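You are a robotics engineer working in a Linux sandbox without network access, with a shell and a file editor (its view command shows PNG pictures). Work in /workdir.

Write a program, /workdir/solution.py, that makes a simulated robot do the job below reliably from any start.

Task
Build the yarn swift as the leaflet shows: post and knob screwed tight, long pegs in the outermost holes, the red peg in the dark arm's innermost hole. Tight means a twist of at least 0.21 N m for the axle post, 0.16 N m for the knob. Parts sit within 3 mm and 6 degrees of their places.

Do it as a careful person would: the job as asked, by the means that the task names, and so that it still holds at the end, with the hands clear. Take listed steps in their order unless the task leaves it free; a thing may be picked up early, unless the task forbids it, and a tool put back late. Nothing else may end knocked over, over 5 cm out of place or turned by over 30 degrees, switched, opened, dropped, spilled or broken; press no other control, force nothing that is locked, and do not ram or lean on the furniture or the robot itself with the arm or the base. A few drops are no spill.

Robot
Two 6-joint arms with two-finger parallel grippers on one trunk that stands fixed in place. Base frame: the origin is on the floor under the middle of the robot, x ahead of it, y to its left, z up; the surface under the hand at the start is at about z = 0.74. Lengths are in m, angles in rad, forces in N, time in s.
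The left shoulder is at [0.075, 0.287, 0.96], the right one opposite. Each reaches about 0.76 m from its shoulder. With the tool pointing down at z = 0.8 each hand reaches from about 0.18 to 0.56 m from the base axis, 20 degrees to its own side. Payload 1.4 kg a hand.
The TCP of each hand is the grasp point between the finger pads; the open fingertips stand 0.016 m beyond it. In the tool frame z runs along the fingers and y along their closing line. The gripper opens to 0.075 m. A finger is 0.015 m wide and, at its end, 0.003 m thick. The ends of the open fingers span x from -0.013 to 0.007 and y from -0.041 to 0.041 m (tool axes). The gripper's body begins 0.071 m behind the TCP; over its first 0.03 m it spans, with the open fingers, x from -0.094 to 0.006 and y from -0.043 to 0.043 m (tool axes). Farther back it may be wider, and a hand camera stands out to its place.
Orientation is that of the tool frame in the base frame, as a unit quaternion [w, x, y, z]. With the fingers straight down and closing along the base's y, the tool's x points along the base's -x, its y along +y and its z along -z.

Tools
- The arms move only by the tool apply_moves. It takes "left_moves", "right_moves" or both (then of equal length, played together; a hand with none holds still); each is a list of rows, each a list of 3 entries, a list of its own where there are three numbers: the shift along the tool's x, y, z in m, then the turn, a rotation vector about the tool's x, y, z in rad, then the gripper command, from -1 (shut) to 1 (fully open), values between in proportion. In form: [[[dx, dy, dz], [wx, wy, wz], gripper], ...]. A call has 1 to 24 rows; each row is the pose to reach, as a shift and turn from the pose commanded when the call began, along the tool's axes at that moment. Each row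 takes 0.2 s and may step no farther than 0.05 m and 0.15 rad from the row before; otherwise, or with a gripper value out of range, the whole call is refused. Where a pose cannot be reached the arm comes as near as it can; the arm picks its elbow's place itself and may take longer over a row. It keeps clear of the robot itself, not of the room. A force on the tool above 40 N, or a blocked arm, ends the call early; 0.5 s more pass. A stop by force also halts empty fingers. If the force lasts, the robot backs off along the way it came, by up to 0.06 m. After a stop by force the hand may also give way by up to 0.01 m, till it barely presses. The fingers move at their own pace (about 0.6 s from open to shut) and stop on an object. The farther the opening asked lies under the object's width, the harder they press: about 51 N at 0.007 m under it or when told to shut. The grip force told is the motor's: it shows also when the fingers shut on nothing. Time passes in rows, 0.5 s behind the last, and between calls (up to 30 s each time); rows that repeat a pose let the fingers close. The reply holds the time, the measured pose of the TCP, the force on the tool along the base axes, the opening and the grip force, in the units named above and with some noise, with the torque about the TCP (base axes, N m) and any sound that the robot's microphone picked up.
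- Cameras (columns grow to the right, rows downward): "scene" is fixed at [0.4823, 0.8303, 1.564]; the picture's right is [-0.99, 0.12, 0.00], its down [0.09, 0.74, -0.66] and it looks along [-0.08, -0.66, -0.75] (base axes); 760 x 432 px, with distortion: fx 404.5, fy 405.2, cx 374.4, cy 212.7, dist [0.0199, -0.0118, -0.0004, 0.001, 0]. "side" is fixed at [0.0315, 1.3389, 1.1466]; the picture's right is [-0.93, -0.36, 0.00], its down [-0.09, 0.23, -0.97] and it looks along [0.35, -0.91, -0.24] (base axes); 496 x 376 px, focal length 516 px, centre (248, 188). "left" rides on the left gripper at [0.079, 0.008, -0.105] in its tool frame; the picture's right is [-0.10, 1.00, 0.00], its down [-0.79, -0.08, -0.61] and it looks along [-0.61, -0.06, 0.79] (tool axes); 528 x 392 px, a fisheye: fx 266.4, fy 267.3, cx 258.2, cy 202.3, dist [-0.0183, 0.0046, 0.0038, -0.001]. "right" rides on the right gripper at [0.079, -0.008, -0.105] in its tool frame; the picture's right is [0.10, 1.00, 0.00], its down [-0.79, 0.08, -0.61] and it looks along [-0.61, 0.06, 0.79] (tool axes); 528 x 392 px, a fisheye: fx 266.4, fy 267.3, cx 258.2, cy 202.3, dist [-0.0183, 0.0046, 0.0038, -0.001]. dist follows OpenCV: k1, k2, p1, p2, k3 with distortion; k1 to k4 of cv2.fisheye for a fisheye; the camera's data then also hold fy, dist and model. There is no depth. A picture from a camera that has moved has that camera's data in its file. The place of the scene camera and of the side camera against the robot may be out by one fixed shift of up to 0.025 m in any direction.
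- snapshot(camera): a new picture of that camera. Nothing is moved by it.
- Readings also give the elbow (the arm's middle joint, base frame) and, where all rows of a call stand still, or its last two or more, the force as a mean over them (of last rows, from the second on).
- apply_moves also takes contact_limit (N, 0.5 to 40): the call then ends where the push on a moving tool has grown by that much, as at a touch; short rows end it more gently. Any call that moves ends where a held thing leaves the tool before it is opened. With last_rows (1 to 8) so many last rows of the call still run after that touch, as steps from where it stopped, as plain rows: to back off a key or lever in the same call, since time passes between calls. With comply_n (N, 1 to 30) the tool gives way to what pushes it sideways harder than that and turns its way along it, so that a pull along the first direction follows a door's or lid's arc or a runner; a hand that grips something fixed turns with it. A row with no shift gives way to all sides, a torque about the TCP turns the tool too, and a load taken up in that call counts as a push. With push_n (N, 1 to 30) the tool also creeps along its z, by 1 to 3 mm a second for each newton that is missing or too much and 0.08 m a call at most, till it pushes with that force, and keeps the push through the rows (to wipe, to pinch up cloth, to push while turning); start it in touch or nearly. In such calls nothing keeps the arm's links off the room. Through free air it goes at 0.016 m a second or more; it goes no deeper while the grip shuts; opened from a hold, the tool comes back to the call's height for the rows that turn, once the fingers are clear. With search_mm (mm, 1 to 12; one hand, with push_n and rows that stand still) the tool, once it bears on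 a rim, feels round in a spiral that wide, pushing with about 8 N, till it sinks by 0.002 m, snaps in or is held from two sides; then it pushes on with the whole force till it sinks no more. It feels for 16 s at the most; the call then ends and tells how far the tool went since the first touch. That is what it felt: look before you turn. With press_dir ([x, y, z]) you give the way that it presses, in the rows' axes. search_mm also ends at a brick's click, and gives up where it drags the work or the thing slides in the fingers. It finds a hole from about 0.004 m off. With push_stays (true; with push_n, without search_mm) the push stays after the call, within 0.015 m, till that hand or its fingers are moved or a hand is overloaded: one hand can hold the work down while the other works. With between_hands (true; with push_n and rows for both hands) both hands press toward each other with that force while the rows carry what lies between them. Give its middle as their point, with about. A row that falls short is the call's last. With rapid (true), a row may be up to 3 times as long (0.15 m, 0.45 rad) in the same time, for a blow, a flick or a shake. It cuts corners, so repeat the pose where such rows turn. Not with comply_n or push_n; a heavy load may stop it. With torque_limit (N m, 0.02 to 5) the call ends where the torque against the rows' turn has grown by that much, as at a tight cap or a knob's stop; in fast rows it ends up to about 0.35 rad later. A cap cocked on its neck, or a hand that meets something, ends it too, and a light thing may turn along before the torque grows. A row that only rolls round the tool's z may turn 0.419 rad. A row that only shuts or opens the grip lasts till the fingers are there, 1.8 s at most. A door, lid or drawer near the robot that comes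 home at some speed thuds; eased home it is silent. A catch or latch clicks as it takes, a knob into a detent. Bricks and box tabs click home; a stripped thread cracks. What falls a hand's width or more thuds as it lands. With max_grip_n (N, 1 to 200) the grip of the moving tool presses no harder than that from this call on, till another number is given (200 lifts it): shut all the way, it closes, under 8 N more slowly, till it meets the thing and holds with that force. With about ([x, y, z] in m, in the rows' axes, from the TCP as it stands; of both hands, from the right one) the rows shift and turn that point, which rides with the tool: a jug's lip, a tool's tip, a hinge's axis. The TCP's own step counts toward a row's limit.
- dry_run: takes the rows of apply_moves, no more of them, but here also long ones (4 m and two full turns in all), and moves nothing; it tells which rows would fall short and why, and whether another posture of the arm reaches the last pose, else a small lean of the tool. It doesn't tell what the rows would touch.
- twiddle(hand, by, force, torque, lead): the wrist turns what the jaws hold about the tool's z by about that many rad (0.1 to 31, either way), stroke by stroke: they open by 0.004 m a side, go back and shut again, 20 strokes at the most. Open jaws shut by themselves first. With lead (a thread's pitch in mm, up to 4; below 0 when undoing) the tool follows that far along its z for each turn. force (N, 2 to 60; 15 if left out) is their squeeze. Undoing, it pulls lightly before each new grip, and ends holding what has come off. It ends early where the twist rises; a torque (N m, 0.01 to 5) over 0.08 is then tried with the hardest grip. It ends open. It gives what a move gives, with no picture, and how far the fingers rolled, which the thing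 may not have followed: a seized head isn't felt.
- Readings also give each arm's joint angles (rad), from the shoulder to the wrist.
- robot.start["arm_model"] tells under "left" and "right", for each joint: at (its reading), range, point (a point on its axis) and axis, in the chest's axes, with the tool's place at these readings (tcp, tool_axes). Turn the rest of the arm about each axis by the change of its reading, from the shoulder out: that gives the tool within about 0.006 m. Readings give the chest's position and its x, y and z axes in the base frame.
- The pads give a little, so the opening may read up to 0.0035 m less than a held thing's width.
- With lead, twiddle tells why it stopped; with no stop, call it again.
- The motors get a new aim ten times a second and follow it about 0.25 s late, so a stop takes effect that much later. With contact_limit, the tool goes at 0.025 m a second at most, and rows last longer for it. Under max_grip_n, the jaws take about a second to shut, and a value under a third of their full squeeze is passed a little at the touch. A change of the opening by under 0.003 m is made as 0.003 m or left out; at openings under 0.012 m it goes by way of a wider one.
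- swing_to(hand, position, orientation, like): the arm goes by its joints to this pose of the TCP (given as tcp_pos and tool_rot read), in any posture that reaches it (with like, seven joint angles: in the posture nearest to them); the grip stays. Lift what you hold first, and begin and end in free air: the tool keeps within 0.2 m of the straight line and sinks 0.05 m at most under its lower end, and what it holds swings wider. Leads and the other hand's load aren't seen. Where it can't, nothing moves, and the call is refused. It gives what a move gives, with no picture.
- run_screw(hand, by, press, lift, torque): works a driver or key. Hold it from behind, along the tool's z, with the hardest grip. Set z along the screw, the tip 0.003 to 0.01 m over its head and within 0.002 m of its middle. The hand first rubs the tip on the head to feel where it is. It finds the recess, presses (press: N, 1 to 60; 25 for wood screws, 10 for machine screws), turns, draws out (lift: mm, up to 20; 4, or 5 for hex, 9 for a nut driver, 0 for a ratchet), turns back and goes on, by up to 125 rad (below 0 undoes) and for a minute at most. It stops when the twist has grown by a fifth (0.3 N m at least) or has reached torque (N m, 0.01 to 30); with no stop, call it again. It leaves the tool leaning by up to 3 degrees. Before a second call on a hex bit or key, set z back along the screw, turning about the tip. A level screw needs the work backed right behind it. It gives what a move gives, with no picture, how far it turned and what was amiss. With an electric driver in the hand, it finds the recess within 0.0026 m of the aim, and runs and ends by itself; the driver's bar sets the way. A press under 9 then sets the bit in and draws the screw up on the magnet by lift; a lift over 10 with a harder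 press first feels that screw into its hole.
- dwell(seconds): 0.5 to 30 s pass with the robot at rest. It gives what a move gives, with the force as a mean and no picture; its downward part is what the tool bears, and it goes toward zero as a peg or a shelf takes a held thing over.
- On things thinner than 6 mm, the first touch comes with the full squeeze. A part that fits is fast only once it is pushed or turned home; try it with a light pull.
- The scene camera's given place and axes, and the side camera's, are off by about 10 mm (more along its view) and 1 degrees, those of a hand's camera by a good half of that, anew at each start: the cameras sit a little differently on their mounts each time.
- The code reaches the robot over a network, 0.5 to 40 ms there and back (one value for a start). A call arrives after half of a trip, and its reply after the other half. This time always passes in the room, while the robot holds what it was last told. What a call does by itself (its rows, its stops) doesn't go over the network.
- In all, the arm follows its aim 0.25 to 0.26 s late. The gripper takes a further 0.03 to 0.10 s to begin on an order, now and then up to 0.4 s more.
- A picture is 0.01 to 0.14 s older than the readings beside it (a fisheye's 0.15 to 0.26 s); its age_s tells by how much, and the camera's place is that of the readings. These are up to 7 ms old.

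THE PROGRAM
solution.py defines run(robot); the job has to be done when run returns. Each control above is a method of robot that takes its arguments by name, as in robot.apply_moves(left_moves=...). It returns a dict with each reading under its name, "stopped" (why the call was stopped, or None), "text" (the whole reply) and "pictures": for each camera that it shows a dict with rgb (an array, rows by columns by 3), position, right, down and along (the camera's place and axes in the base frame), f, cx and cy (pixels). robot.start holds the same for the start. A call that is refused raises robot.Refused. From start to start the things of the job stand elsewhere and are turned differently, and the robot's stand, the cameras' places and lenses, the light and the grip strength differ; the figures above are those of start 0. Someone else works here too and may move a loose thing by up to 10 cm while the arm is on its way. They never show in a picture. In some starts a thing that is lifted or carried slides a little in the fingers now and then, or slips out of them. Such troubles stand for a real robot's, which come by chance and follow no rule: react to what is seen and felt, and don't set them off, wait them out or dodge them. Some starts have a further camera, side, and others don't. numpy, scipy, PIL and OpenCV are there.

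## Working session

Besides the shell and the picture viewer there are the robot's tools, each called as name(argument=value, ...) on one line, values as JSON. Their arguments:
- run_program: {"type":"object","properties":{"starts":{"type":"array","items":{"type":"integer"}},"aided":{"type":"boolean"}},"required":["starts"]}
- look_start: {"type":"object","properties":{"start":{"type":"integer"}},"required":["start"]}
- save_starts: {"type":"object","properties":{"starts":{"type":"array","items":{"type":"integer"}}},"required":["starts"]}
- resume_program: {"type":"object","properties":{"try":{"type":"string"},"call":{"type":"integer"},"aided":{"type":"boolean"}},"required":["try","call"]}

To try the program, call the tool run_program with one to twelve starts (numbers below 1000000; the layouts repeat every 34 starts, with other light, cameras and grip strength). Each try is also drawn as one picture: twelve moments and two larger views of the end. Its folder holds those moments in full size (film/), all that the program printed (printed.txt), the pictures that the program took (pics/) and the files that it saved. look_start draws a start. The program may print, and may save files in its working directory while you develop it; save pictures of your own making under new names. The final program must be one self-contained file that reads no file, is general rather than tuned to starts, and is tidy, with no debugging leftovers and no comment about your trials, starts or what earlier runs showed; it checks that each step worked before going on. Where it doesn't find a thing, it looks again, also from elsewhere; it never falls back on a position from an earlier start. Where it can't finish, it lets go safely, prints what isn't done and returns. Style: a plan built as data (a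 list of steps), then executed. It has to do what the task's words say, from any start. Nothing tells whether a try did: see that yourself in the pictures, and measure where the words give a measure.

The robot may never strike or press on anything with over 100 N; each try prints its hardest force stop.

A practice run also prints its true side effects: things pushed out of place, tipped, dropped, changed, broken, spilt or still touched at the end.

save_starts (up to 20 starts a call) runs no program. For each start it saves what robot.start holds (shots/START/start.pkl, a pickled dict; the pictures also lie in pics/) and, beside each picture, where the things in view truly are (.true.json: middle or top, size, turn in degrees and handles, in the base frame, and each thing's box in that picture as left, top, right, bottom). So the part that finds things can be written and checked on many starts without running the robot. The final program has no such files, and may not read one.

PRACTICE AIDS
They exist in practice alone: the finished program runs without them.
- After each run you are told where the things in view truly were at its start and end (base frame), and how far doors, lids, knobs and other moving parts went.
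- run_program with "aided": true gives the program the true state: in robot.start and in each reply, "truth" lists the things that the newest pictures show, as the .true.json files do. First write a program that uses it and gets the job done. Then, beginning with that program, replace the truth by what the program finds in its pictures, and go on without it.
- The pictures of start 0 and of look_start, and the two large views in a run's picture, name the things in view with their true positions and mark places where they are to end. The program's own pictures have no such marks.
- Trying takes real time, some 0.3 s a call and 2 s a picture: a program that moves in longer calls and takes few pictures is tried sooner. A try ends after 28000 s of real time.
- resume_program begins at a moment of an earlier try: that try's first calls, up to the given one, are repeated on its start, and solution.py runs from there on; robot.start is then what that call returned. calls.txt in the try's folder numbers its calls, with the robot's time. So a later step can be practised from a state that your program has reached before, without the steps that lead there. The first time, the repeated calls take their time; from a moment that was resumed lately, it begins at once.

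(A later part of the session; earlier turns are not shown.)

View /workdir/v/a.png

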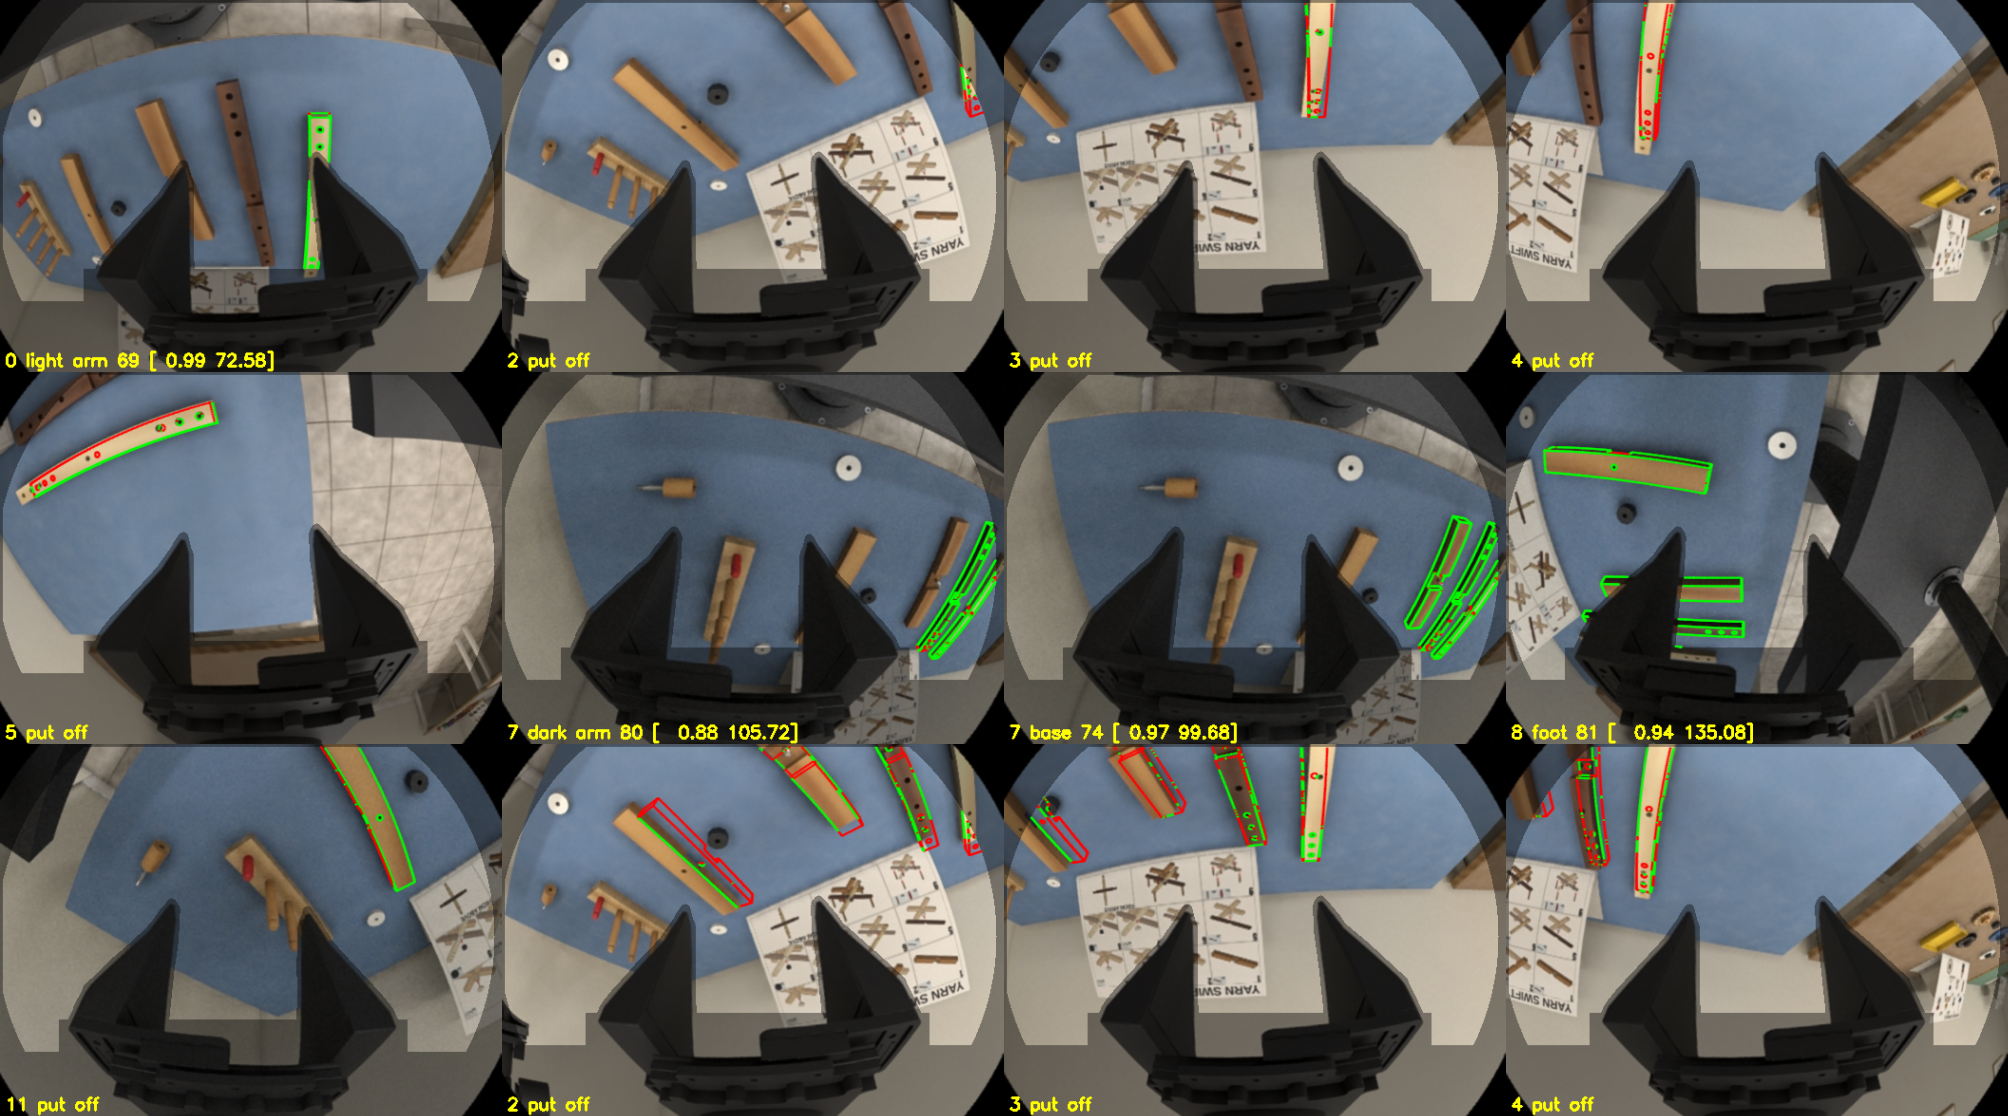

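```bash
cd /workdir; cat src/n_builder.py src/z_plan.py src/k_site.py
```

```text
# ---------------------------------------------------------------- the steps

class Builder(Fitter):
    """The kinds of step. Each goes on from whatever state the belief tells and checks its result."""

    def __init__(self, robot):
        super().__init__(robot)
        self.site, self.hub, self.holder_home, self.holes = None, None, None, {}
        self.seats = {"outermost": OUTER_SEATS}

    def spots(self, space, part, clear_of=None):
        """Places on the table where a part is in nobody's way."""
        poses = free_poses(space, part.shape)
        poses = poses[hinders(part.name, poses, self.site) > 0.025]
        if clear_of:
            poses = poses[gap_between(poses, part.shape, clear_of) > 0.1]
        return [as_it_lies(part.shape, pose) for pose in poses]

    def later_space(self, part):
        """What is in the way now, and the bars that are still to go in before a part."""
        space = self.space(part)
        space.things += [(SHAPES[name], self.site @ in_swift(name))
                         for name in bars_before(part.name) if self.parts[name].parent is None]
        return space

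    def plan(self, part, goal, direct=True, clear_of=None, leeway=0.0):
        space, source = self.space(part), as_it_lies(part.shape, part.pose, leeway)
        if part.name in SEATS and part.parent:
            source = source._replace(rise=SEATS[part.name].depth + 0.02)
        return plan_hop(space, self.later_space(part), self.arms, part, source, goal,
                        lambda: self.spots(space, part, clear_of), direct)

    def set_aside(self, arm, part):
        """Puts a held part down at a free place near by."""
        places = self.spots(self.space(part), part)
        places.sort(key=lambda place: norm(place.poses[0, :3, 3] - part.pose[:3, 3]))
        for least in (-1, -np.inf):
            for place in places:
                if self.ratings(arm, part, place).max() > least:
                    return self.put_down(arm, part, place)
        raise Trouble(f"there is no place for the {part.name}")

    def empty_hands(self):
        for arm in self.arms:
            if part := self.world.held_by(arm):
                self.set_aside(arm, part)

    def goal_for(self, part):
        if part.name == "base":
            return as_it_lies(BASE, self.site)
        return place_at(self.parts, part, SEATS[part.name])._replace(
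            poses=equivalents(part.shape, self.site @ in_swift(part.name)))

    def loose_parts(self):
        return [part for part in self.obstacles() if part.name in SEATS and part.parent is None]

    def free_up(self, part):
        """Drags a part that no hand can take up, or makes room beside it. Tells whether it could."""
        holder = self.parts["holder"]
        if part.root is part and (pull := self.plan_pull(part, part, 0.09)):
            self.drag(pull)
            return True
        gaps = {other: gap_between(other.pose, other.shape, part) for other in self.loose_parts() if other is not part}
        for other in sorted(gaps, key=gaps.get):
            if gaps[other] < 0.1 and (hop := self.plan(other, self.goal_for(other), False, part)):
                self.note("aside", other.name)
                self.pick(other, hop)
                self.put_down(hop.arm, other, hop.target)
                return True
        if norm(holder.pose[:3, 3] - self.holder_home) < 0.017 and (pull := self.plan_pull(holder, part, 0.026)):
            self.drag(pull)
            return True
        return False

    def take_up(self, part, goal, direct=True):
        """Picks a part up for the next hop toward its goal."""
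        self.empty_hands()
        for _ in range(5):
            self.locate(part)
            if (hop := self.plan(part, goal, direct)) or not self.free_up(part):
                break
        hop = hop or self.plan(part, goal, direct, leeway=LEEWAY)
        if hop is None:
            raise Trouble(f"no hand can take the {part.name} there")
        self.note("hop", part.name, hop.arm.name, hop.grasp[:3, 3], lean(hop.grasp), hop.target.poses[0][:3, 3])
        self.pick(part, hop)
        return hop

    def bring(self, part, goal):
        """Gets a part into a hand that can take it to its goal, and tells which hand."""
        for _ in range(6):
            if part.parent in self.arms and firmly_held(part) and self.ratings(part.parent, part, goal).max() > -np.inf:
                return part.parent
            hop = self.take_up(part, goal)
            if hop.target is not goal:
                self.put_down(hop.arm, part, hop.target)
        raise Trouble(f"the {part.name} doesn't stay in the hand as needed")

    def keep_site(self):
        """Tows the swift back if it has got away from the place chosen for it."""
        base = self.parts["base"]
        shift = (self.hub - base.pose[:3, 3]) * [1, 1, 0]
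        if norm(shift) > 0.03 and (pull := self.best_pull(base, None, shift)):
            self.empty_hands()
            self.drag(pull)
        self.site = base.pose

    def badly_placed(self, part):
        """Whether a loose part lies on the site, or the swift would shut it in."""
        return (hinders(part.name, part.pose, self.site) < 0.012
                or self.access(part, self.later_space(part), -LEEWAY) == -np.inf < self.access(part))

    def prepare(self, part):
        """Finds what is missing and takes loose parts out of the way."""
        self.locate(part, self.parts["base"], self.parts["holder"])
        if part.name != "base":
            self.keep_site()
        for other in self.loose_parts():
            if other is not part and other.state is not None and self.badly_placed(other):
                hop = self.take_up(other, self.goal_for(other), direct=False)
                self.put_down(hop.arm, other, hop.target)

    def lay_out(self):
        self.locate(self.parts["base"], self.parts["holder"])
        self.site = choose_site(self.world, self.room)
        self.hub = self.site[:3, 3]
        if self.holder_home is None:
            self.holder_home = self.parts["holder"].pose[:3, 3]

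    def gather(self):
        """Drags in the parts that lie out of reach while the table is still open."""
        self.empty_hands()
        for part in self.loose_parts():
            for _ in range(4):
                if part.state is None or np.isfinite(self.access(part)) or not self.free_up(part):
                    break
        self.lay_out()

    def set_out(self, name):
        base = self.parts[name]
        self.prepare(base)

        def off_site():
            miss = offset(self.site, base.pose)
            return base.parent or norm(miss[:2]) > 0.008 or abs(wrap(heading(base.pose) - heading(self.site), PI)) > 5 * DEG

        if off_site():
            goal = self.goal_for(base)
            self.put_down(self.bring(base, goal), base, goal)
        if base.state is None or off_site():
            raise Trouble("the base isn't at its site")

    def fitting(self, part, seat):
        arm = self.bring(part, place_at(self.parts, part, seat))
        return Fitting(self, arm, part, seat, self.best_pose(arm, part, place_at(self.parts, part, seat)))

    def fit(self, name):
        part, seat = self.parts[name], SEATS[name]
        self.prepare(part)
        if not sits(part, seat):
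            fitting = self.fitting(part, seat)
            fitting.lower()
            self.let_go(fitting.arm, part, fitting.parent, seat.depth + 0.02)
        if name == "washer 2":
            self.world.loosen(self.parts["dark arm"], ROTOR_BUMPED / 3)
        self.confirm(part, seat)

    def screw(self, name, twist):
        part, seat = self.parts[name], SEATS[name]
        self.prepare(part)
        arm = self.world.arms["left"]
        if part.parent is not self.parts[seat.parent]:
            arm = self.bring(part, place_at(self.parts, part, seat))
            start, _ = self.turning_range(arm, part, seat, inv(part.local))
            fitting = Fitting(self, arm, part, seat, start)
            fitting.lower(THREAD_LENGTH)
            self.world.attach(part, fitting.parent)
        self.screw_down(arm, part, seat, twist)
        self.lift(arm, 0.05)
        self.confirm(part, seat)

    def choose_hole(self, part, seats):
        """A free hole and the quarter of the rotor's turn at which the peg goes in best."""
        options = []
        for target in ASKEW + np.arange(4) * PI / 2:
            angle = wrap(target - self.rotor_angle())
            with self.supposing_turn(angle):
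                space = self.space(part)
                source = rate_all(space, self.arms, part.shape, as_it_lies(part.shape, part.pose))
                for seat in seats:
                    if not any(seat is taken for taken in self.holes.values()):
                        goal = rate_all(space, self.arms, part.shape, place_at(self.parts, part, seat))
                        score = max((source + goal).max(), goal.max() - 3 * HOP_COST) - 0.15 * abs(angle)
                        score -= 30 * max(0, 0.26 - (self.parts[seat.parent].pose @ seat.local)[0, 3])
                        options.append((score, target, seat))
        self.note("holes", sorted(round(option[0], 1) for option in options)[-4:])
        return max(options, key=by_score)[1:]

    def find_inner_hole(self):
        """Tells on which side of the post the dark arm has its extra hole."""
        self.locate(self.parts["base"])
        arm, views = self.parts["dark arm"], []
        for view in self.look_from_afar(arm.pose[:3, 3]):
            views.append(view)
            self.refit(views)
            contrasts = [hole_contrast(views, arm.pose @ seat.local) for seat in INNER_SEATS]
            self.note("inner", np.array(contrasts))
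            if len(views) > 1 and max(contrasts) > 0.1 + 2 * min(contrasts):
                self.seats["innermost"] = [INNER_SEATS[np.argmax(contrasts)]]
                return
        raise Trouble("the innermost hole isn't to be seen")

    def plug(self, name, kind):
        part = self.parts[name]
        self.prepare(part)
        if part.root is self.parts["base"]:
            seat = self.holes[name]
            hop = self.plan(part, place_at(self.parts, part, seat))
            if hop is None:
                raise Trouble(f"no hand can press the {name} again")
            pose = part.parent.pose @ seated(part, seat)
            self.grip(part, hop)
            fitting = Fitting(self, hop.arm, part, seat, pose)
            fitting.press_home(21)
        else:
            self.holes.pop(name, None)
            target, seat = self.choose_hole(part, self.seats[kind])
            if abs(wrap(target - self.rotor_angle())) > 10 * DEG:
                self.empty_hands()
                self.turn_rotor(target, 10 * DEG)
            self.holes[name] = seat
            fitting = self.fitting(part, seat)
            fitting.enter()
            fitting.press_home(17)
        self.let_go(fitting.arm, part, fitting.parent, 0.05)
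        self.confirm(part, seat)

    def square_rotor(self):
        self.turn_rotor(self.rotor_angle() - wrap(self.rotor_angle(), PI), 3 * DEG)

    def withdraw(self):
        self.empty_hands()
        for arm in self.arms:
            self.rest(arm)


# ---------------------------------------------------------------- the job

Step = namedtuple("Step", "text action arguments")
# The twists lie well above those asked for, since the joints' friction is read with them.
PLAN = [
    Step("look over the table", "survey", ()),
    Step("choose where to build", "lay_out", ()),
    Step("bring all parts within reach", "gather", ()),
    Step("set out the base", "set_out", ("base",)),
    Step("cross the foot over the base", "fit", ("foot",)),
    Step("screw the axle post tight", "screw", ("post", 0.36)),
    Step("put the first washer on", "fit", ("washer 1",)),
    Step("put the dark arm on", "fit", ("dark arm",)),
    Step("cross the light arm over it", "fit", ("light arm",)),
    Step("put the second washer on", "fit", ("washer 2",)),
    Step("screw the knob tight", "screw", ("knob", 0.31)),
    *[Step(f"press {name} into an outermost hole", "plug", (name, "outermost")) for name in LONG_PEGS],
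    Step("find the dark arm's innermost hole", "find_inner_hole", ()),
    Step("press the red peg into it", "plug", ("red peg", "innermost")),
    Step("turn the arms in line with the base", "square_rotor", ()),
    Step("take the hands clear", "withdraw", ()),
]
ATTEMPTS = 8


def carry_out(builder, step):
    for _ in range(ATTEMPTS):
        try:
            getattr(builder, step.action)(*step.arguments)
            return True
        except Trouble as trouble:
            print(f"{step.text}: {trouble}")
            builder.recover()
    return False


def run(robot):
    builder = Builder(robot)
    for number, step in enumerate(PLAN):
        if not carry_out(builder, step):
            carry_out(builder, PLAN[-1])
            print("Not done:", "; ".join(step.text for step in PLAN[number:-1]))
            return
    print("The swift is built.")


# ---------------------------------------------------------------- the swift, and where to build it

QUARTER_TURN = spins(2, PI / 2)
# The arms are put on askew, so that their edges can be told from those of the base and foot.
ASKEW = 20 * DEG
# A part's pose in the part that bears it, and how far above that the two first meet.
Seat = namedtuple("Seat", "parent local depth")
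SEATS = {
    "foot": Seat("base", frame(axes=QUARTER_TURN), 0.024),
    "post": Seat("base", frame(0.024 * Z), 0.012),
    "washer 1": Seat("post", frame(0.045 * Z), 0.0495),
    "dark arm": Seat("post", frame(0.053 * Z, spins(2, ASKEW)), 0.0415),
    "light arm": Seat("dark arm", frame(axes=QUARTER_TURN), 0.0315),
    "washer 2": Seat("post", frame(0.073 * Z), 0.0215),
    "knob": Seat("post", frame(0.082 * Z), 0.0125),
}
OUTER_SEATS = [Seat(arm, frame((x, 0, 0.003)), 0.017)
               for arm in ("dark arm", "light arm") for x in (OUTER_HOLE, -OUTER_HOLE)]
INNER_SEATS = [Seat("dark arm", frame((x, 0, 0.003)), 0.017) for x in (INNER_HOLE, -INNER_HOLE)]
PEG_SEATS = OUTER_SEATS + INNER_SEATS + [Seat("holder", slot, 0.017) for slot in IN_HOLDER.values()]
ROTOR_RADIUS = 0.211


def in_swift(name):
    """A part's pose in the base's frame when the swift is built."""
    return frame() if name == "base" else in_swift(SEATS[name].parent) @ SEATS[name].local


def bars_before(name):
    """The long parts that are in place by the time a part is put in."""
    order = ["base", *SEATS, name]
    return [other for other in order[:order.index(name)] if not SHAPES[other].round]


def hinders(name, poses, sites):
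    """How far a loose part lies from where the parts that go in before it will be."""
    shape, gap = SHAPES[name], np.inf
    for other in bars_before(name):
        local = apply(inv(sites @ in_swift(other)) @ poses, shape.balls[:, :3])
        column = SHAPES[other].bounds + [0, 0, 0, 0, 0, 1, 0]
        room_for_hand = 0.025 if shape.round and other.endswith("arm") else 0
        gap = np.minimum(gap, (distance_to(local, column) - shape.balls[:, 3]).min(-1) - room_for_hand)
    return gap


def choose_site(world, room):
    """A pose for the base where the rotor can turn, both hands can work and little is in the way."""
    base, holder = world.parts["base"], world.parts["holder"]
    sites = frame(GRID[77:98:2, 164:250:3].reshape(-1, 1, 3), spins(2, np.arange(12) * PI / 12))
    sites = np.concatenate([base.pose[None], sites.reshape(-1, 4, 4)])
    hubs, pegs = sites[:, :3, 3], apply(holder.pose, [slot[:3, 3] for slot in IN_HOLDER.values()])
    space = Space(room, [part for part in world.known() if part.root is holder])
    feet, rotor = (np.concatenate([balls_at(SHAPES[name], sites @ in_swift(name)) for name in names], 1)
                   for names in (("base", "foot"), ("dark arm", "light arm")))
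    free_radius = np.min([hubs[:, 0] - SHELF[0] - SHELF[3], room.around(hubs + 0.077 * Z),
                          norm(hubs[:, None, :2] - pegs[:, :2]).min(1) - 0.008], 0)

    def excess(values, limit, scale):
        return (np.maximum(0, values - limit) / scale) ** 2

    cost = 0.8 * (np.arange(len(sites)) > 0)
    cost += excess(ROTOR_RADIUS + 0.024, free_radius, 0.005)
    cost += excess(0.045, np.minimum(space.around(rotor).min(1), space.around(feet).min(1)), 0.014)
    cost += excess(0.02, room.read(room.inland, feet).min(1), 0.006)
    cost += excess(from_shoulder(hubs, 1), 0.37, 0.02) + excess(from_shoulder(hubs, -1), 0.58, 0.04)
    for part in world.known():
        if part.name in SEATS:
            gap = hinders(part.name, part.pose, sites)
            cost += np.clip((0.025 - gap) / 0.01, 0, 1) * (0.8 if part.shape.round else 1.5)
    return sites[cost.argmin()]
```

```bash
cd /workdir; cat src/j_grasps.py; cat x.py
```

```text
# ---------------------------------------------------------------- choosing hands, grasps and regrasps

HOVER = 0.04
# Poses of a part that are all as good, how far above them it has to come in, the largest angle
# between the fingers and the part's axis that will do, and by how much the margins are eased.
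Place = namedtuple("Place", "poses rise steepest leeway", defaults=(HOVER, PI, 0.0))
LEEWAY = 3 * MM
Hop = namedtuple("Hop", "arm grasp source target")
# A part is dragged by a pinch or by the shut fingertips; touch is the tool's frame in the part's.
Pull = namedtuple("Pull", "arm part touch shift pinched")
HOP_COST = 2.0
FINGERTIP = MM * np.array([1, 0, 13.5])
PAD = MM * np.array([(x, 0, z) for z in range(-24, 17) for x in range(int(0.9 * z) - 18, 8)])


def pinch(tilt, x, low, high):
    """A grasp at x whose fingertips come down to low, with the pads centred on what lies below high."""
    axes = tool_axes(0, tilt)
    pad = PAD @ axes.T
    height = low - pad[:, 2].min()
    return frame((x - pad[pad[:, 2] + height < high, 0].mean(), 0, height), axes)


def grasps_for(shape):
    """Tool frames in the part's frame, and how much each is liked."""
    tilts = DEG * np.array([-30, -15, 0, 15, 30, 40, 46])
    if not shape.round:
        places = [x for x in (0, 0.035, -0.035, 0.06, -0.06, 0.085, -0.085, 0.11, -0.11)
                  if abs(x) < shape.length / 3]
        found = [(pinch(tilt, x, 3 * MM, shape.height), -10 * abs(x) - tilt ** 2) for x in places for tilt in tilts]
    elif shape.height < shape.width:
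        found = [(pinch(tilt, 0, 1.5 * MM, shape.height), -tilt ** 2) for tilt in tilts]
    else:
        height = shape.body[1] - min(0.018, 0.4 * (shape.body[1] - shape.body[0]))
        found = [(frame(height * Z, tool_axes(0, tilt)) @ frame(-depth * Z), -0.5 * tilt ** 2 - 100 * depth)
                 for tilt in DEG * np.arange(-120, 121, 15)
                 for depth in ((6 * MM,) if shape.width > 0.02 else (3 * MM, 11 * MM))]
    if shape is POST:
        found += [(frame(height * Z, tool_axes(0, tilt)) @ frame(MM * np.array([-3, 0, -12])), -3 - 0.2 * tilt ** 2)
                  for height, tilts in ((0.066, (-45, -75, -90, -105, -120)), (0.088, (-39, -40, -42, -45, -60, -90)))
                  for tilt in DEG * np.array(tilts)]
    frames, merits = map(np.array, zip(*found))
    return frames, merits - merits.max()


GRASPS = {shape: grasps_for(shape) for shape in SHAPES.values()}


def opening_for(shape):
    return shape.width + 0.02


def rise_over(shape, pose):
    return 0.06 if shape.height > shape.width and lean(pose) < PI / 4 else HOVER


def stance_of(part):
    return part.shape.stances[-1 if lean(part.pose) > PI / 4 else 0]


def as_it_lies(shape, pose, leeway=0.0):
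    return Place(equivalents(shape, pose), rise_over(shape, pose), leeway=leeway)


def equivalents(shape, pose):
    """The poses in which a part looks the same from outside."""
    if not shape.round:
        return np.array([pose, pose @ HALF_TURN])
    if lean(pose) < PI / 4:
        return pose @ frame(axes=spins(2, np.arange(24) * PI / 12))
    level = math.atan2(pose[2, 1], pose[2, 0])
    return pose @ frame(axes=spins(2, np.array([level, level + PI])))


def ease(arm, tools, rise, leeway=0.0):
    """How easily an arm reaches tool frames from above; minus infinity where it doesn't."""
    spare = np.minimum(*(freedom(*arm.joints_for(shifted(tools, height * Z))) for height in (0, rise)))
    return np.where(spare > 0.04 * (1 - leeway / LEEWAY), 3 * np.minimum(spare, 0.3) - 0.9, -np.inf)


def rate(space, arm, shape, place, grasps):
    """Scores, by pose and grasp, for holding a part at a place."""
    tools, leeway = place.poses[:, None] @ grasps, place.leeway
    scores = np.where(-grasps[:, 2, 2] >= math.cos(place.steepest), ease(arm, tools, place.rise, leeway), -np.inf)
    lifted = balls_at(shape, shifted(place.poses[0], place.rise * Z))
    if (distance_to(lifted[:, :3], SHELF) - lifted[:, 3]).min() < 0.008 - leeway:
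        scores[:] = -np.inf
    for height in (0, place.rise / 2, place.rise):
        fit = np.isfinite(scores)
        if fit.any():
            joints = arm.joints_for(shifted(tools[fit], height * Z))[0]
            clearance = space.clearance(arm, joints, opening_for(shape), grazing=0.015)
            scores[fit] += np.where(clearance > 2 * MM - leeway, 30 * np.minimum(clearance - 0.012, 0), -np.inf)
    return scores


def balls_at(shape, poses):
    centres = apply(poses, shape.balls[:, :3])
    return np.concatenate([centres, 0 * centres[..., :1] + shape.balls[:, 3:]], -1)


def from_shoulder(points, side):
    return norm(points[..., :2] - [0.06, 0.3 * side])


def awkwardness(part):
    """How far a part lies from where the hands work well."""
    centres = apply(part.pose, part.shape.balls[:, :3])
    far = min(from_shoulder(centres.mean(0), side) for side in SIDES.values())
    return max(0, far - 0.45) + 2 * max(0, 0.22 - centres[:, 0].min())


def catches(part):
    """Where shut fingertips catch a part (behind a bar, in a disc's hole) and the way they pull there (zero: any)."""
    shape = part.shape
    if shape.round:
        return [(apply(part.pose, shape.height * Z), 0 * Z)] * (shape.height < shape.width)
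    return [(apply(part.pose, (share * shape.length, side * (shape.width / 2 + 0.02), 0.005)), -side * part.pose[:3, 1])
            for share in (0, 0.2, -0.2, 0.4, -0.4) for side in (1, -1)]


def pinches(part):
    """Tool frames that grip a part well enough to slide it, and how much each is liked."""
    grasps, merits = GRASPS[part.shape]
    poses = equivalents(part.shape, part.pose)
    return (poses[:, None] @ grasps).reshape(-1, 4, 4), np.tile(merits / 4, len(poses))


def touches(arm, point):
    """Tool frames that set the shut fingertips on a point, and how much each is liked."""
    out = point - [0.06, 0.3 * arm.side, 0]
    tilts, rolls = np.reshape(np.meshgrid(DEG * np.array([-30, -15, 0, 20, 30, 36, 42, 50, 56, 62, 68]), outward(PI / 4, 2)), (2, -1))
    axes = tool_axes(math.atan2(out[1], out[0]), tilts, rolls)
    return frame(point + 3 * MM * Z - axes @ FINGERTIP, axes), -tilts ** 2 - 0.1 * np.abs(rolls)


def dragged(part, point, shift, stages=4):
    """The poses through which a part goes when it is dragged by a point, or else pinched."""
    if point is None:
        return shifted(part.pose, np.outer(np.arange(stages) + 1, shift / stages))
    poses, step, balls = [part.pose], shift / stages, part.shape.balls
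    middle = np.average(balls[:, :3], 0, balls[:, 3] ** 3)
    extent = np.average(norm(balls[:, :3] - middle) + balls[:, 3], 0, balls[:, 3] ** 3)
    for stage in range(stages):
        lever = (point + stage * step - apply(poses[-1], middle)) * [1, 1, 0]
        turn = np.cross(lever, step) / (extent ** 2 + lever @ lever)
        poses.append(shifted(turned(poses[-1], point + stage * step, turn), step))
    return np.array(poses[1:])


def gap_between(poses, shape, other):
    """Distance from a shape at some poses to a part."""
    centres = apply(inv(other.pose) @ poses, shape.balls[:, :3])
    return (distance_to(centres, other.shape.bounds) - shape.balls[:, 3]).min(-1)


def free_poses(space, shape):
    """Poses in which a part can be set down on the table, clear of everything."""
    spots = GRID[56:124:7, 80:314:8].reshape(-1, 3)
    found = []
    for stance in shape.stances:
        yaws = np.arange(0, 2 * PI if shape.round else PI, PI / 8 if stance.length else 7)
        poses = (frame(spots[:, None], spins(2, yaws)) @ stance.pose).reshape(-1, 4, 4)
        balls = balls_at(shape, poses)
        on_table = space.room.read(space.room.inland, balls).min(1) > 0.02
        found.append(poses[on_table][space.around(balls[on_table]).min(1) > 0.02])
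    return np.concatenate(found)


def rate_all(space, arms, shape, place):
    """Scores for all grasps of the first arm and then of the second."""
    grasps, merits = GRASPS[shape]
    return np.concatenate([rate(space, arm, shape, place, grasps).max(0) + merits / 2 for arm in arms])


def plan_hop(space, later, arms, part, source, goal, spots, direct):
    """The first pick and place of the best chain of at most three that brings a part to its goal.

    The source lies in space, all other places in the later one. spots() lists places for a
    regrasp; they are rated by reach alone until a chain leads through them.
    """
    shape, places = part.shape, [source, goal]
    grasps, merits = GRASPS[shape]

    def rated(place):
        return rate_all(space if place is source else later, arms, shape, place)

    scores = np.array([rated(place) for place in places])
    if not np.isfinite(scores).any(1).all():
        return None
    chain = [0, 1]
    if not direct or (scores[0] + scores[1]).max() < -HOP_COST:
        places += spots()
        rough = [np.concatenate([ease(arm, place.poses[::1 + len(place.poses) // 8, None] @ grasps, place.rise).max(0)
                                 + merits / 2 for arm in arms]) for place in places[2:]]
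        scores, checked = np.vstack([scores] + rough), {0, 1}
        while (chain := best_chain(scores, direct)) and not checked.issuperset(chain):
            for index in set(chain) - checked:
                scores[index] = rated(places[index])
                checked.add(index)
    if not chain:
        return None
    which, grasp = divmod((scores[0] + scores[chain[1]]).argmax(), len(grasps))
    arm = arms[which]
    start = source.poses[rate(space, arm, shape, source, grasps[[grasp]]).argmax()]
    return Hop(arm, inv(part.pose) @ start @ grasps[grasp], source, places[chain[1]])


def best_chain(scores, direct):
    """Indices of places from the start (0) to the goal (1); scores are by place and grasp."""
    first, last = (scores + scores[0]).max(1), (scores + scores[1]).max(1)
    first[:2] = last[:2] = -np.inf
    via = (first + last).argmax()
    chains = [((scores[0] + scores[1]).max(), [0, 1]), (first[via] + last[via] - HOP_COST, [0, via, 1])]
    arrive, leave = scores + first[:, None], scores + last[:, None]
    grasp = (arrive.max(0) + leave.max(0)).argmax()
    chains.append((arrive[:, grasp].max() + leave[:, grasp].max() - 2 * HOP_COST,
                   [0, arrive[:, grasp].argmax(), leave[:, grasp].argmax(), 1]))
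    score, chain = max(chains[not direct:], key=by_score)
    return chain if np.isfinite(score) else None
from dev import *
import traceback,builtins
def print(*a,flush=True): builtins.print(*a,file=open('notes.txt','a'),flush=True)
class Job(Builder):
    def note(s,*w): print(f'[{s.robot.n}]',*[mmdeg(x) if isinstance(x,np.ndarray) and x.shape==(6,) else round(float(x),3) if isinstance(x,float) else x for x in w],flush=True)
    def look(s,arm):
        v=super().look(arm); cv2.imwrite(f'k{s.robot.n:04d}.jpg',draw(s.world,v,2))
        held=s.world.held_by(arm); tr=s.robot.log[-1][2].get('truth')
        if held: s.note('  held',held.name,offset(getattr(s,'was',{}).get(held.name,held.local),held.local),s.world.support(v,[held]).get(held)and np.round(s.world.support(v,[held])[held],2)); s.was={held.name:held.local}
        else: s.was={}
        return v
    def follow_up(s,v,root):
        s.note('ASTRAY',root.name,np.round(list(s.world.support(v,[root]).values()),2),np.round(coverage(v,root,BLUE),2),root.pose[:3,3]); super().follow_up(v,root); s.note('   ->',None if root.state is None else root.pose[:3,3])
    def send(s,arm,aims,**o):
        ok=super().send(arm,aims,**o)
        if not ok and not o: s.note('STOP',s.reply['stopped'],[l for l in s.reply['text'].split('\n') if not l.startswith(('left_','right_','chest','time'))])
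        return ok
    def mark(s,name): save(s,name+'.pkl'); print('MARK',name,'call',s.robot.n,flush=True)
def resume(robot,f,n):
    L=Log(robot); j=load(Job,'/workdir/runs/'+f+'.pkl',L); L.n=n; j.take(robot.start); return L,j
def go(robot,src=None,n=0,first=0,last=99):
    t0=time.time(); L,j=resume(robot,src,n) if src else (L:=Log(robot),Job(L)); tr=[]
    try:
        for i,step in list(enumerate(PLAN))[first:last]:
            for k in range(ATTEMPTS):
                try: getattr(j,step.action)(*step.arguments); break
                except Trouble as e: print(f'[{L.n}] TROUBLE',step.text,':',e,flush=True); tr.append(f'{L.n} {e}'); j.recover()
            else: print('GAVE UP',step.text); tr.append('GAVE UP'); carry_out(j,PLAN[-1]); break
            j.mark(f's{i+1}')
    finally: L.save(); builtins.print(f'END calls {L.n} real {time.time()-t0:.0f}s cpu {time.process_time():.0f}s',[t[:44] for t in tr[:5]],len(tr),tr[-1:]==['GAVE UP'])
```

```bash
cd /workdir; grep -h -A1 "ASTRAY" runs/027_*/notes.txt runs/032_*/notes.txt | grep -v "^--" | paste - - | grep -E "ASTRAY (washer|knob|post|red|long)" | cut -c1-150 | head -70
```

```text
[168] ASTRAY post [[ 0.23 57.08]] [0. 1.] [ 0.278 -0.02   0.755]	[168]    -> [ 0.278 -0.02   0.755]
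[170] ASTRAY post [[ 0.14 58.01]] [0. 1.] [ 0.278 -0.02   0.755]	[170]    -> [ 0.279 -0.021  0.755]
[176] ASTRAY post [[ 0.04 55.86]] [0.01 1.  ] [ 0.279 -0.021  0.755]	[176]    -> [ 0.283 -0.011  0.755]
[179] ASTRAY post [[ 0.12 57.26]] [0. 1.] [ 0.283 -0.011  0.755]	[179]    -> [ 0.284 -0.004  0.755]
[181] ASTRAY post [[ 0.22 58.14]] [0. 1.] [ 0.284 -0.004  0.755]	[181]    -> [ 0.286 -0.003  0.755]
[187] ASTRAY post [[ 0.23 55.93]] [0. 1.] [ 0.286 -0.003  0.755]	[187]    -> [ 0.286 -0.003  0.755]
[190] ASTRAY post [[ 0.24 56.89]] [0. 1.] [ 0.286 -0.003  0.755]	[190]    -> [0.289 0.005 0.755]
[192] ASTRAY post [[ 0.17 57.93]] [0. 1.] [0.289 0.005 0.755]	[192]    -> [0.29  0.009 0.755]
[195] ASTRAY post [[ 0.24 54.05]] [0. 1.] [0.29  0.008 0.755]	[195]    -> [0.29  0.009 0.755]
[198] ASTRAY post [[ 0.2  54.74]] [0. 1.] [0.29  0.009 0.755]	[198]    -> [0.29  0.009 0.755]
[200] ASTRAY post [[ 0.2  55.97]] [0. 1.] [0.29  0.009 0.755]	[200]    -> [0.29  0.009 0.755]
[206] ASTRAY post [[ 0.   53.29]] [0.86 1.  ] [0.29  0.009 0.755]	[206]    -> None
[216] ASTRAY knob [[ 0.32 28.87]] [0.03 1.  ] [0.22  0.125 0.74 ]	[216]    -> [0.22  0.125 0.74 ]
[119] ASTRAY post [[ 0.18 20.81]] [0. 1.] [0.313 0.399 0.795]	[119]    -> [0.313 0.4   0.784]
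[147] ASTRAY washer 2 [[ 0.18 41.9 ]] [0.01 1.  ] [0.562 0.143 0.74 ]	[147]    -> [0.557 0.141 0.74 ]
[139] ASTRAY post [[ 0.2  20.74]] [0. 1.] [ 0.277 -0.036  0.792]	[139]    -> [ 0.277 -0.036  0.792]
[143] ASTRAY post [[ 0.18 20.73]] [0. 1.] [0.393 0.154 0.799]	[143]    -> [0.393 0.154 0.799]
[146] ASTRAY post [[ 0.14 20.73]] [0. 1.] [0.393 0.148 0.798]	[146]    -> [0.394 0.152 0.8  ]
[150] ASTRAY post [[ 0.14 28.92]] [0. 1.] [0.395 0.148 0.794]	[150]    -> [0.395 0.148 0.794]
[154] ASTRAY post [[ 0.17 28.92]] [0. 1.] [0.395 0.148 0.794]	[154]    -> [0.405 0.147 0.792]
[158] ASTRAY post [[ 0.27 48.46]] [0.   0.33] [0.405 0.154 0.787]	[158]    -> [0.405 0.153 0.788]
[162] ASTRAY post [[ 0.22 47.4 ]] [0.   0.33] [0.402 0.164 0.786]	[162]    -> [0.402 0.164 0.786]
[166] ASTRAY post [[ 0.25 47.48]] [0.   0.33] [0.399 0.172 0.784]	[166]    -> [0.399 0.173 0.784]
[170] ASTRAY post [[ 0.28 46.5 ]] [0.   0.33] [0.392 0.184 0.784]	[170]    -> [0.393 0.183 0.785]
[174] ASTRAY post [[ 0.24 45.67]] [0.   0.33] [0.383 0.195 0.785]	[174]    -> [0.384 0.194 0.786]
[178] ASTRAY post [[ 0.28 43.  ]] [0.   0.09] [0.372 0.209 0.786]	[178]    -> [0.372 0.209 0.786]
[182] ASTRAY post [[ 0.28 43.  ]] [0.  0.1] [0.357 0.223 0.786]	[182]    -> [0.357 0.223 0.785]
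[186] ASTRAY post [[ 0.3 43. ]] [0.   0.17] [0.338 0.239 0.785]	[186]    -> [0.338 0.239 0.785]
[190] ASTRAY post [[ 0.3 43. ]] [0.   0.17] [0.32  0.257 0.785]	[190]    -> [0.32  0.257 0.785]
[194] ASTRAY post [[ 0.3 43. ]] [0.   0.17] [0.299 0.275 0.786]	[194]    -> [0.299 0.276 0.786]
[198] ASTRAY post [[ 0.28 43.  ]] [0.   0.26] [0.284 0.291 0.788]	[198]    -> [0.283 0.291 0.788]
[202] ASTRAY post [[ 0.31 42.  ]] [0.   0.33] [0.268 0.308 0.787]	[202]    -> [0.268 0.308 0.787]
[208] ASTRAY post [[ 0.37 42.  ]] [0.   0.33] [0.245 0.326 0.852]	[208]    -> [0.245 0.326 0.852]
[218] ASTRAY post [[ 0.   53.08]] [0.16 1.  ] [0.343 0.282 0.74 ]	[218]    -> [0.356 0.293 0.74 ]
[220] ASTRAY post [[ 0.21 54.09]] [0. 1.] [0.356 0.293 0.74 ]	[220]    -> [0.358 0.303 0.74 ]
[222] ASTRAY post [[ 0.18 55.78]] [0. 1.] [0.357 0.303 0.74 ]	[222]    -> [0.357 0.303 0.74 ]
[227] ASTRAY post [[ 0.21 55.38]] [0. 1.] [0.358 0.303 0.74 ]	[227]    -> [0.357 0.304 0.74 ]
[238] ASTRAY post [[ 0.31 31.89]] [0. 1.] [0.358 0.304 0.74 ]	[238]    -> [0.358 0.294 0.74 ]
[39] ASTRAY washer 1 [[ 0.15 15.11]] [0.7 1. ] [0.655 0.004 0.74 ]	[39]    -> [0.638 0.118 0.74 ]
[39] ASTRAY washer 2 [[ 0.07 18.9 ]] [0.66 1.  ] [0.622 0.15  0.74 ]	[39]    -> [ 0.673 -0.036  0.74 ]
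[39] ASTRAY post [[ 0.3 15.4]] [0. 1.] [ 0.381 -0.078  0.755]	[39]    -> [ 0.384 -0.073  0.755]
[42] ASTRAY washer 1 [[ 0.16 18.46]] [0.82 1.  ] [0.637 0.118 0.74 ]	[42]    -> [ 0.634 -0.     0.74 ]
[42] ASTRAY washer 2 [[ 0.   20.46]] [0.94 1.  ] [ 0.672 -0.036  0.74 ]	[42]    -> [0.608 0.137 0.74 ]
[42] ASTRAY post [[ 0.35 30.97]] [0. 1.] [ 0.384 -0.072  0.755]	[42]    -> [ 0.381 -0.077  0.755]
[45] ASTRAY washer 1 [[ 0.17 20.31]] [0.87 1.  ] [ 0.634 -0.001  0.74 ]	[45]    -> [ 0.68  -0.019  0.74 ]
[45] ASTRAY washer 2 [[ 0.04 23.46]] [0.59 1.  ] [0.608 0.137 0.74 ]	[45]    -> [0.639 0.135 0.74 ]
[45] ASTRAY post [[ 0.14 31.31]] [0. 1.] [ 0.38  -0.077  0.755]	[45]    -> [ 0.39  -0.086  0.755]
[48] ASTRAY washer 1 [[ 0.   19.21]] [0.94 1.  ] [ 0.678 -0.02   0.74 ]	[48]    -> [ 0.632 -0.001  0.74 ]
[48] ASTRAY washer 2 [[ 0.07 17.03]] [0.72 1.  ] [0.639 0.134 0.74 ]	[48]    -> [0.605 0.134 0.74 ]
[48] ASTRAY post [[ 0.24 33.88]] [0. 1.] [ 0.388 -0.085  0.755]	[48]    -> [ 0.381 -0.079  0.755]
[51] ASTRAY knob [[ 0.18 15.22]] [0.94 1.  ] [0.295 0.049 0.74 ]	[51]    -> [0.299 0.015 0.74 ]
[51] ASTRAY washer 1 [[ 0.   19.47]] [0.94 1.  ] [ 0.632 -0.001  0.74 ]	[51]    -> [ 0.666 -0.048  0.74 ]
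[51] ASTRAY washer 2 [[ 0.04 22.84]] [0.71 1.  ] [0.604 0.134 0.74 ]	[51]    -> [0.623 0.105 0.74 ]
[54] ASTRAY washer 1 [[ 0.   20.81]] [0.94 1.  ] [ 0.664 -0.047  0.74 ]	[54]    -> [ 0.636 -0.002  0.74 ]
[54] ASTRAY washer 2 [[ 0.05 18.43]] [0.72 1.  ] [0.623 0.106 0.74 ]	[54]    -> [0.61  0.136 0.74 ]
[61] ASTRAY washer 1 [[ 0.05 27.68]] [0.87 1.  ] [ 0.634 -0.002  0.74 ]	[61]    -> [ 0.67  -0.057  0.74 ]
[61] ASTRAY washer 2 [[ 0.16 39.88]] [0.04 1.  ] [0.61  0.136 0.74 ]	[61]    -> [0.607 0.13  0.74 ]
[64] ASTRAY washer 1 [[ 0.18 22.57]] [0.38 1.  ] [ 0.668 -0.055  0.74 ]	[64]    -> [ 0.658 -0.039  0.74 ]
[69] ASTRAY post [[ 0.4 23.2]] [0. 1.] [ 0.381 -0.08   0.755]	[69]    -> [ 0.383 -0.084  0.755]
[72] ASTRAY knob [[ 0.22 14.21]] [0.56 1.  ] [0.298 0.017 0.74 ]	[72]    -> None
[72] ASTRAY washer 1 [[ 0.06 18.57]] [0.94 1.  ] [ 0.658 -0.039  0.74 ]	[72]    -> [ 0.626 -0.003  0.74 ]
[72] ASTRAY post [[ 0.15 32.41]] [0. 1.] [ 0.385 -0.084  0.755]	[72]    -> [ 0.377 -0.081  0.755]
[75] ASTRAY washer 1 [[ 0.03 19.77]] [0.94 1.  ] [ 0.626 -0.003  0.74 ]	[75]    -> [ 0.665 -0.045  0.74 ]
[75] ASTRAY washer 2 [[ 0.15 23.22]] [0.58 1.  ] [0.607 0.13  0.74 ]	[75]    -> [0.624 0.11  0.74 ]
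[78] ASTRAY washer 1 [[ 0.   19.82]] [0.94 1.  ] [ 0.664 -0.042  0.74 ]	[78]    -> [ 0.632 -0.     0.74 ]
[78] ASTRAY washer 2 [[ 0.09 17.81]] [0.71 1.  ] [0.624 0.112 0.74 ]	[78]    -> [0.606 0.137 0.74 ]
[81] ASTRAY washer 1 [[ 0.1  20.44]] [0.94 1.  ] [0.632 0.    0.74 ]	[81]    -> [0.643 0.128 0.74 ]
[81] ASTRAY washer 2 [[ 0.04 24.06]] [0.65 1.  ] [0.606 0.137 0.74 ]	[81]    -> [ 0.676 -0.027  0.74 ]
[81] ASTRAY post [[ 0.11 30.29]] [0. 1.] [ 0.378 -0.079  0.755]	[81]    -> [ 0.388 -0.085  0.755]
[83] ASTRAY washer 1 [[ 0.02 23.51]] [0.6 1. ] [0.641 0.128 0.74 ]	[83]    -> [0.615 0.148 0.74 ]
```

```bash
cd /workdir; cat t14.py; cat fake.py
```

```text
from dev import *
import re
im=np.full((900,1800,3),255,np.uint8); rng=np.random.default_rng(0)
P=lambda k,f,z:(int(k*900+30+f*30),int(600-z*20))
for k in (0,1):
    for z in range(-15,30,5): cv2.line(im,P(k,0,z),P(k,28,z),(200,200,200)); cv2.putText(im,str(z),P(k,-.9,z),0,.5,(0,0,0))
    for f in range(0,30,5): cv2.line(im,P(k,f,-15),P(k,f,30),(200,200,200)); cv2.putText(im,str(f),P(k,f,-14),0,.5,(0,0,0))
for d in sorted(glob.glob('runs/027_*')+glob.glob('runs/032_*')):
    L=pickle.load(open(d+'/log.pkl','rb')); seq=[]; last=0
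    def flush():
        if seq:
            c=rng.integers(0,200,3).tolist()
            for k in (0,1):
                p=np.array([P(k,s[0],s[1+k]) for s in seq],np.int32); cv2.polylines(im,[p],False,c,1,cv2.LINE_AA); cv2.circle(im,p[-1].tolist(),4,c,-1)
            seq.clear()
    for l in open(d+'/notes.txt'):
        m=re.match(r'\[(\d+)\] press (\d+) \[(.*?)\]',l)
        if m:
            n=int(m[1]); name,k,e=L[n]; h='left' if 'left_moves' in k else 'right'; q=q6(e,h); J=joint_jacobian(SIDES[h],q)[:3]; F=np.array(e[h+'_contact_force'])
            if n!=last+1: flush()
            last=n; z=float(m[3].split()[2]); dz=J[2]@(Arm.USUAL[2]*(J.T@F))*1000
            if z>-30: seq.append((F[2],z,z+dz))
    flush()
cv2.imwrite('v/a.png',im)
"""kinematic dry run of the whole plan on a layout's truth"""
from t7 import *
import traceback
def real(run):
    j=load(Builder,f'runs/{run}/s1.pkl'); return j.world,j.room
def shaken(n):
    """layout n%100; n//100 seeds the errors of the stands"""
    w,room=fake(n%100)
    if n>=100:
        r=np.random.default_rng(n); d=np.r_[r.normal(0,.009,2),0]; e=np.r_[r.normal(0,.007,2),r.normal(0,.002),0,0,0]
        for p in w.parts.values():
            if p.parent is None: p.state=shifted(p.state,d)
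        room.table=np.roll(room.table,np.round(d[:2]/CELL).astype(int),(0,1)); room.map_edges(w.known())
        for a in w.arms.values():
            st=a.state.copy(); st[0]+=e*a.side+r.normal(0,1,6)*spread(0,.3); st[1]+=r.normal(0,1,6)*spread(5,2.5); a.state=st; w.move_arm(a,a.joints_for(lookout(*RESTS[a.name]))[0])
    return w,room
def arg(a): return int(a) if a.isdigit() else a
class Fake(Builder):
    def __init__(s,start,verbose=False):
        s.world,s.room=shaken(start) if isinstance(start,int) else real(start); s.arms,s.parts=list(s.world.arms.values()),s.world.parts
        s.aims,s.openings,s.shut={},dict.fromkeys(s.arms,FULL_GAP),set(); s.site,s.holes,s.sought,s.holder_home=None,{},[],None; s.seats={'outermost':OUTER_SEATS}; s.v=verbose; s.log=[]; s.reply={}; s.worst=1
        for a in s.arms: s.resync(a)
    def survey(s): pass
    def find_inner_hole(s): s.seats['innermost']=INNER_SEATS[:1]
    def drag(s,u): p=u.part; s.pd=dragged(p,None if u.pinched else apply(p.pose@u.touch,FINGERTIP),u.shift)[-1]; super().drag(u)
    def find_missing(s,views):
        for p in s.parts.values():
            if p.state is None: p.state=s.pd
    def note(s,*w):
        if w[0] in('hop','aside','sweep','holes','drag'): s.log.append(w)
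        if s.v and w[0] not in('lower','press','seat','down','dragged'): print(*w)
    def reading(s,a,n): return np.zeros(3)
    def look(s,a): return None
    def verdict(s,v,p): return True
    def confirm(s,p,seat):
        t=heading(inv(seat.local)@p.local); p.state=seat.local@frame(axes=spins(2,0 if p.shape.round else t-wrap(t,PI)))
    def grips(s,a,p): return True
    def stroke(s,a,p,seat,span,w): s.log.append(('span',round(float(span),1))); return True
    def send(s,a,aims,**o):
        j,st=backward(a.side,aims); steps=inv(np.r_[[s.aims[a]],aims[:-1]])@aims
        assert norm(steps[:,:3,3]).max()<.05 and norm(rotvec(steps)).max()<.15,'step'
        if freedom(j,st).min()<-.02: s.log.append(('LIMIT',freedom(j,st).min().round(2),traceback.extract_stack()[-3].name,traceback.extract_stack()[-4].name))
        s.world.move_arm(a,j[-1]); s.aims[a]=aims[-1]; p=s.world.held_by(a); a.gap=(p.shape.width if p else .03) if a in s.shut else s.openings[a]; return True
def press(s,force): s.rig.slide(s.arm,s.tool(0))
Fitting.bearing=lambda s:10
Fitting.press=press
def one(st,verbose=False):
    t=time.time(); j=Fake(st,verbose); ok='ok'
    for step in PLAN:
        try: getattr(j,step.action)(*step.arguments)
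        except Trouble as e:
            ok=f'FAIL {step.text}: {e}'
            if verbose: traceback.print_exc()
            break
    c=lambda k:sum(w[0]==k for w in j.log)
    print(st,f'{time.time()-t:.0f}s site',j.site[:2,3].round(2),round(heading(j.site)/DEG),'hops',c('hop'),'aside',c('aside'),'drag',c('drag'),'sweeps',c('sweep'),'span',[w[1] for w in j.log if w[0]=='span'],'holes',[float(w[1][-1]) for w in j.log if w[0]=='holes'],[w for w in j.log if w[0]=='LIMIT'][:2],ok,flush=True)
    return j
if __name__=='__main__':
    if len(sys.argv)==2: one(arg(sys.argv[1]),True)
    else:
        from multiprocessing import Pool
        def f(s): one(s)
        Pool(2).map(f,[arg(a) for a in sys.argv[1:]] or range(34),1)
```

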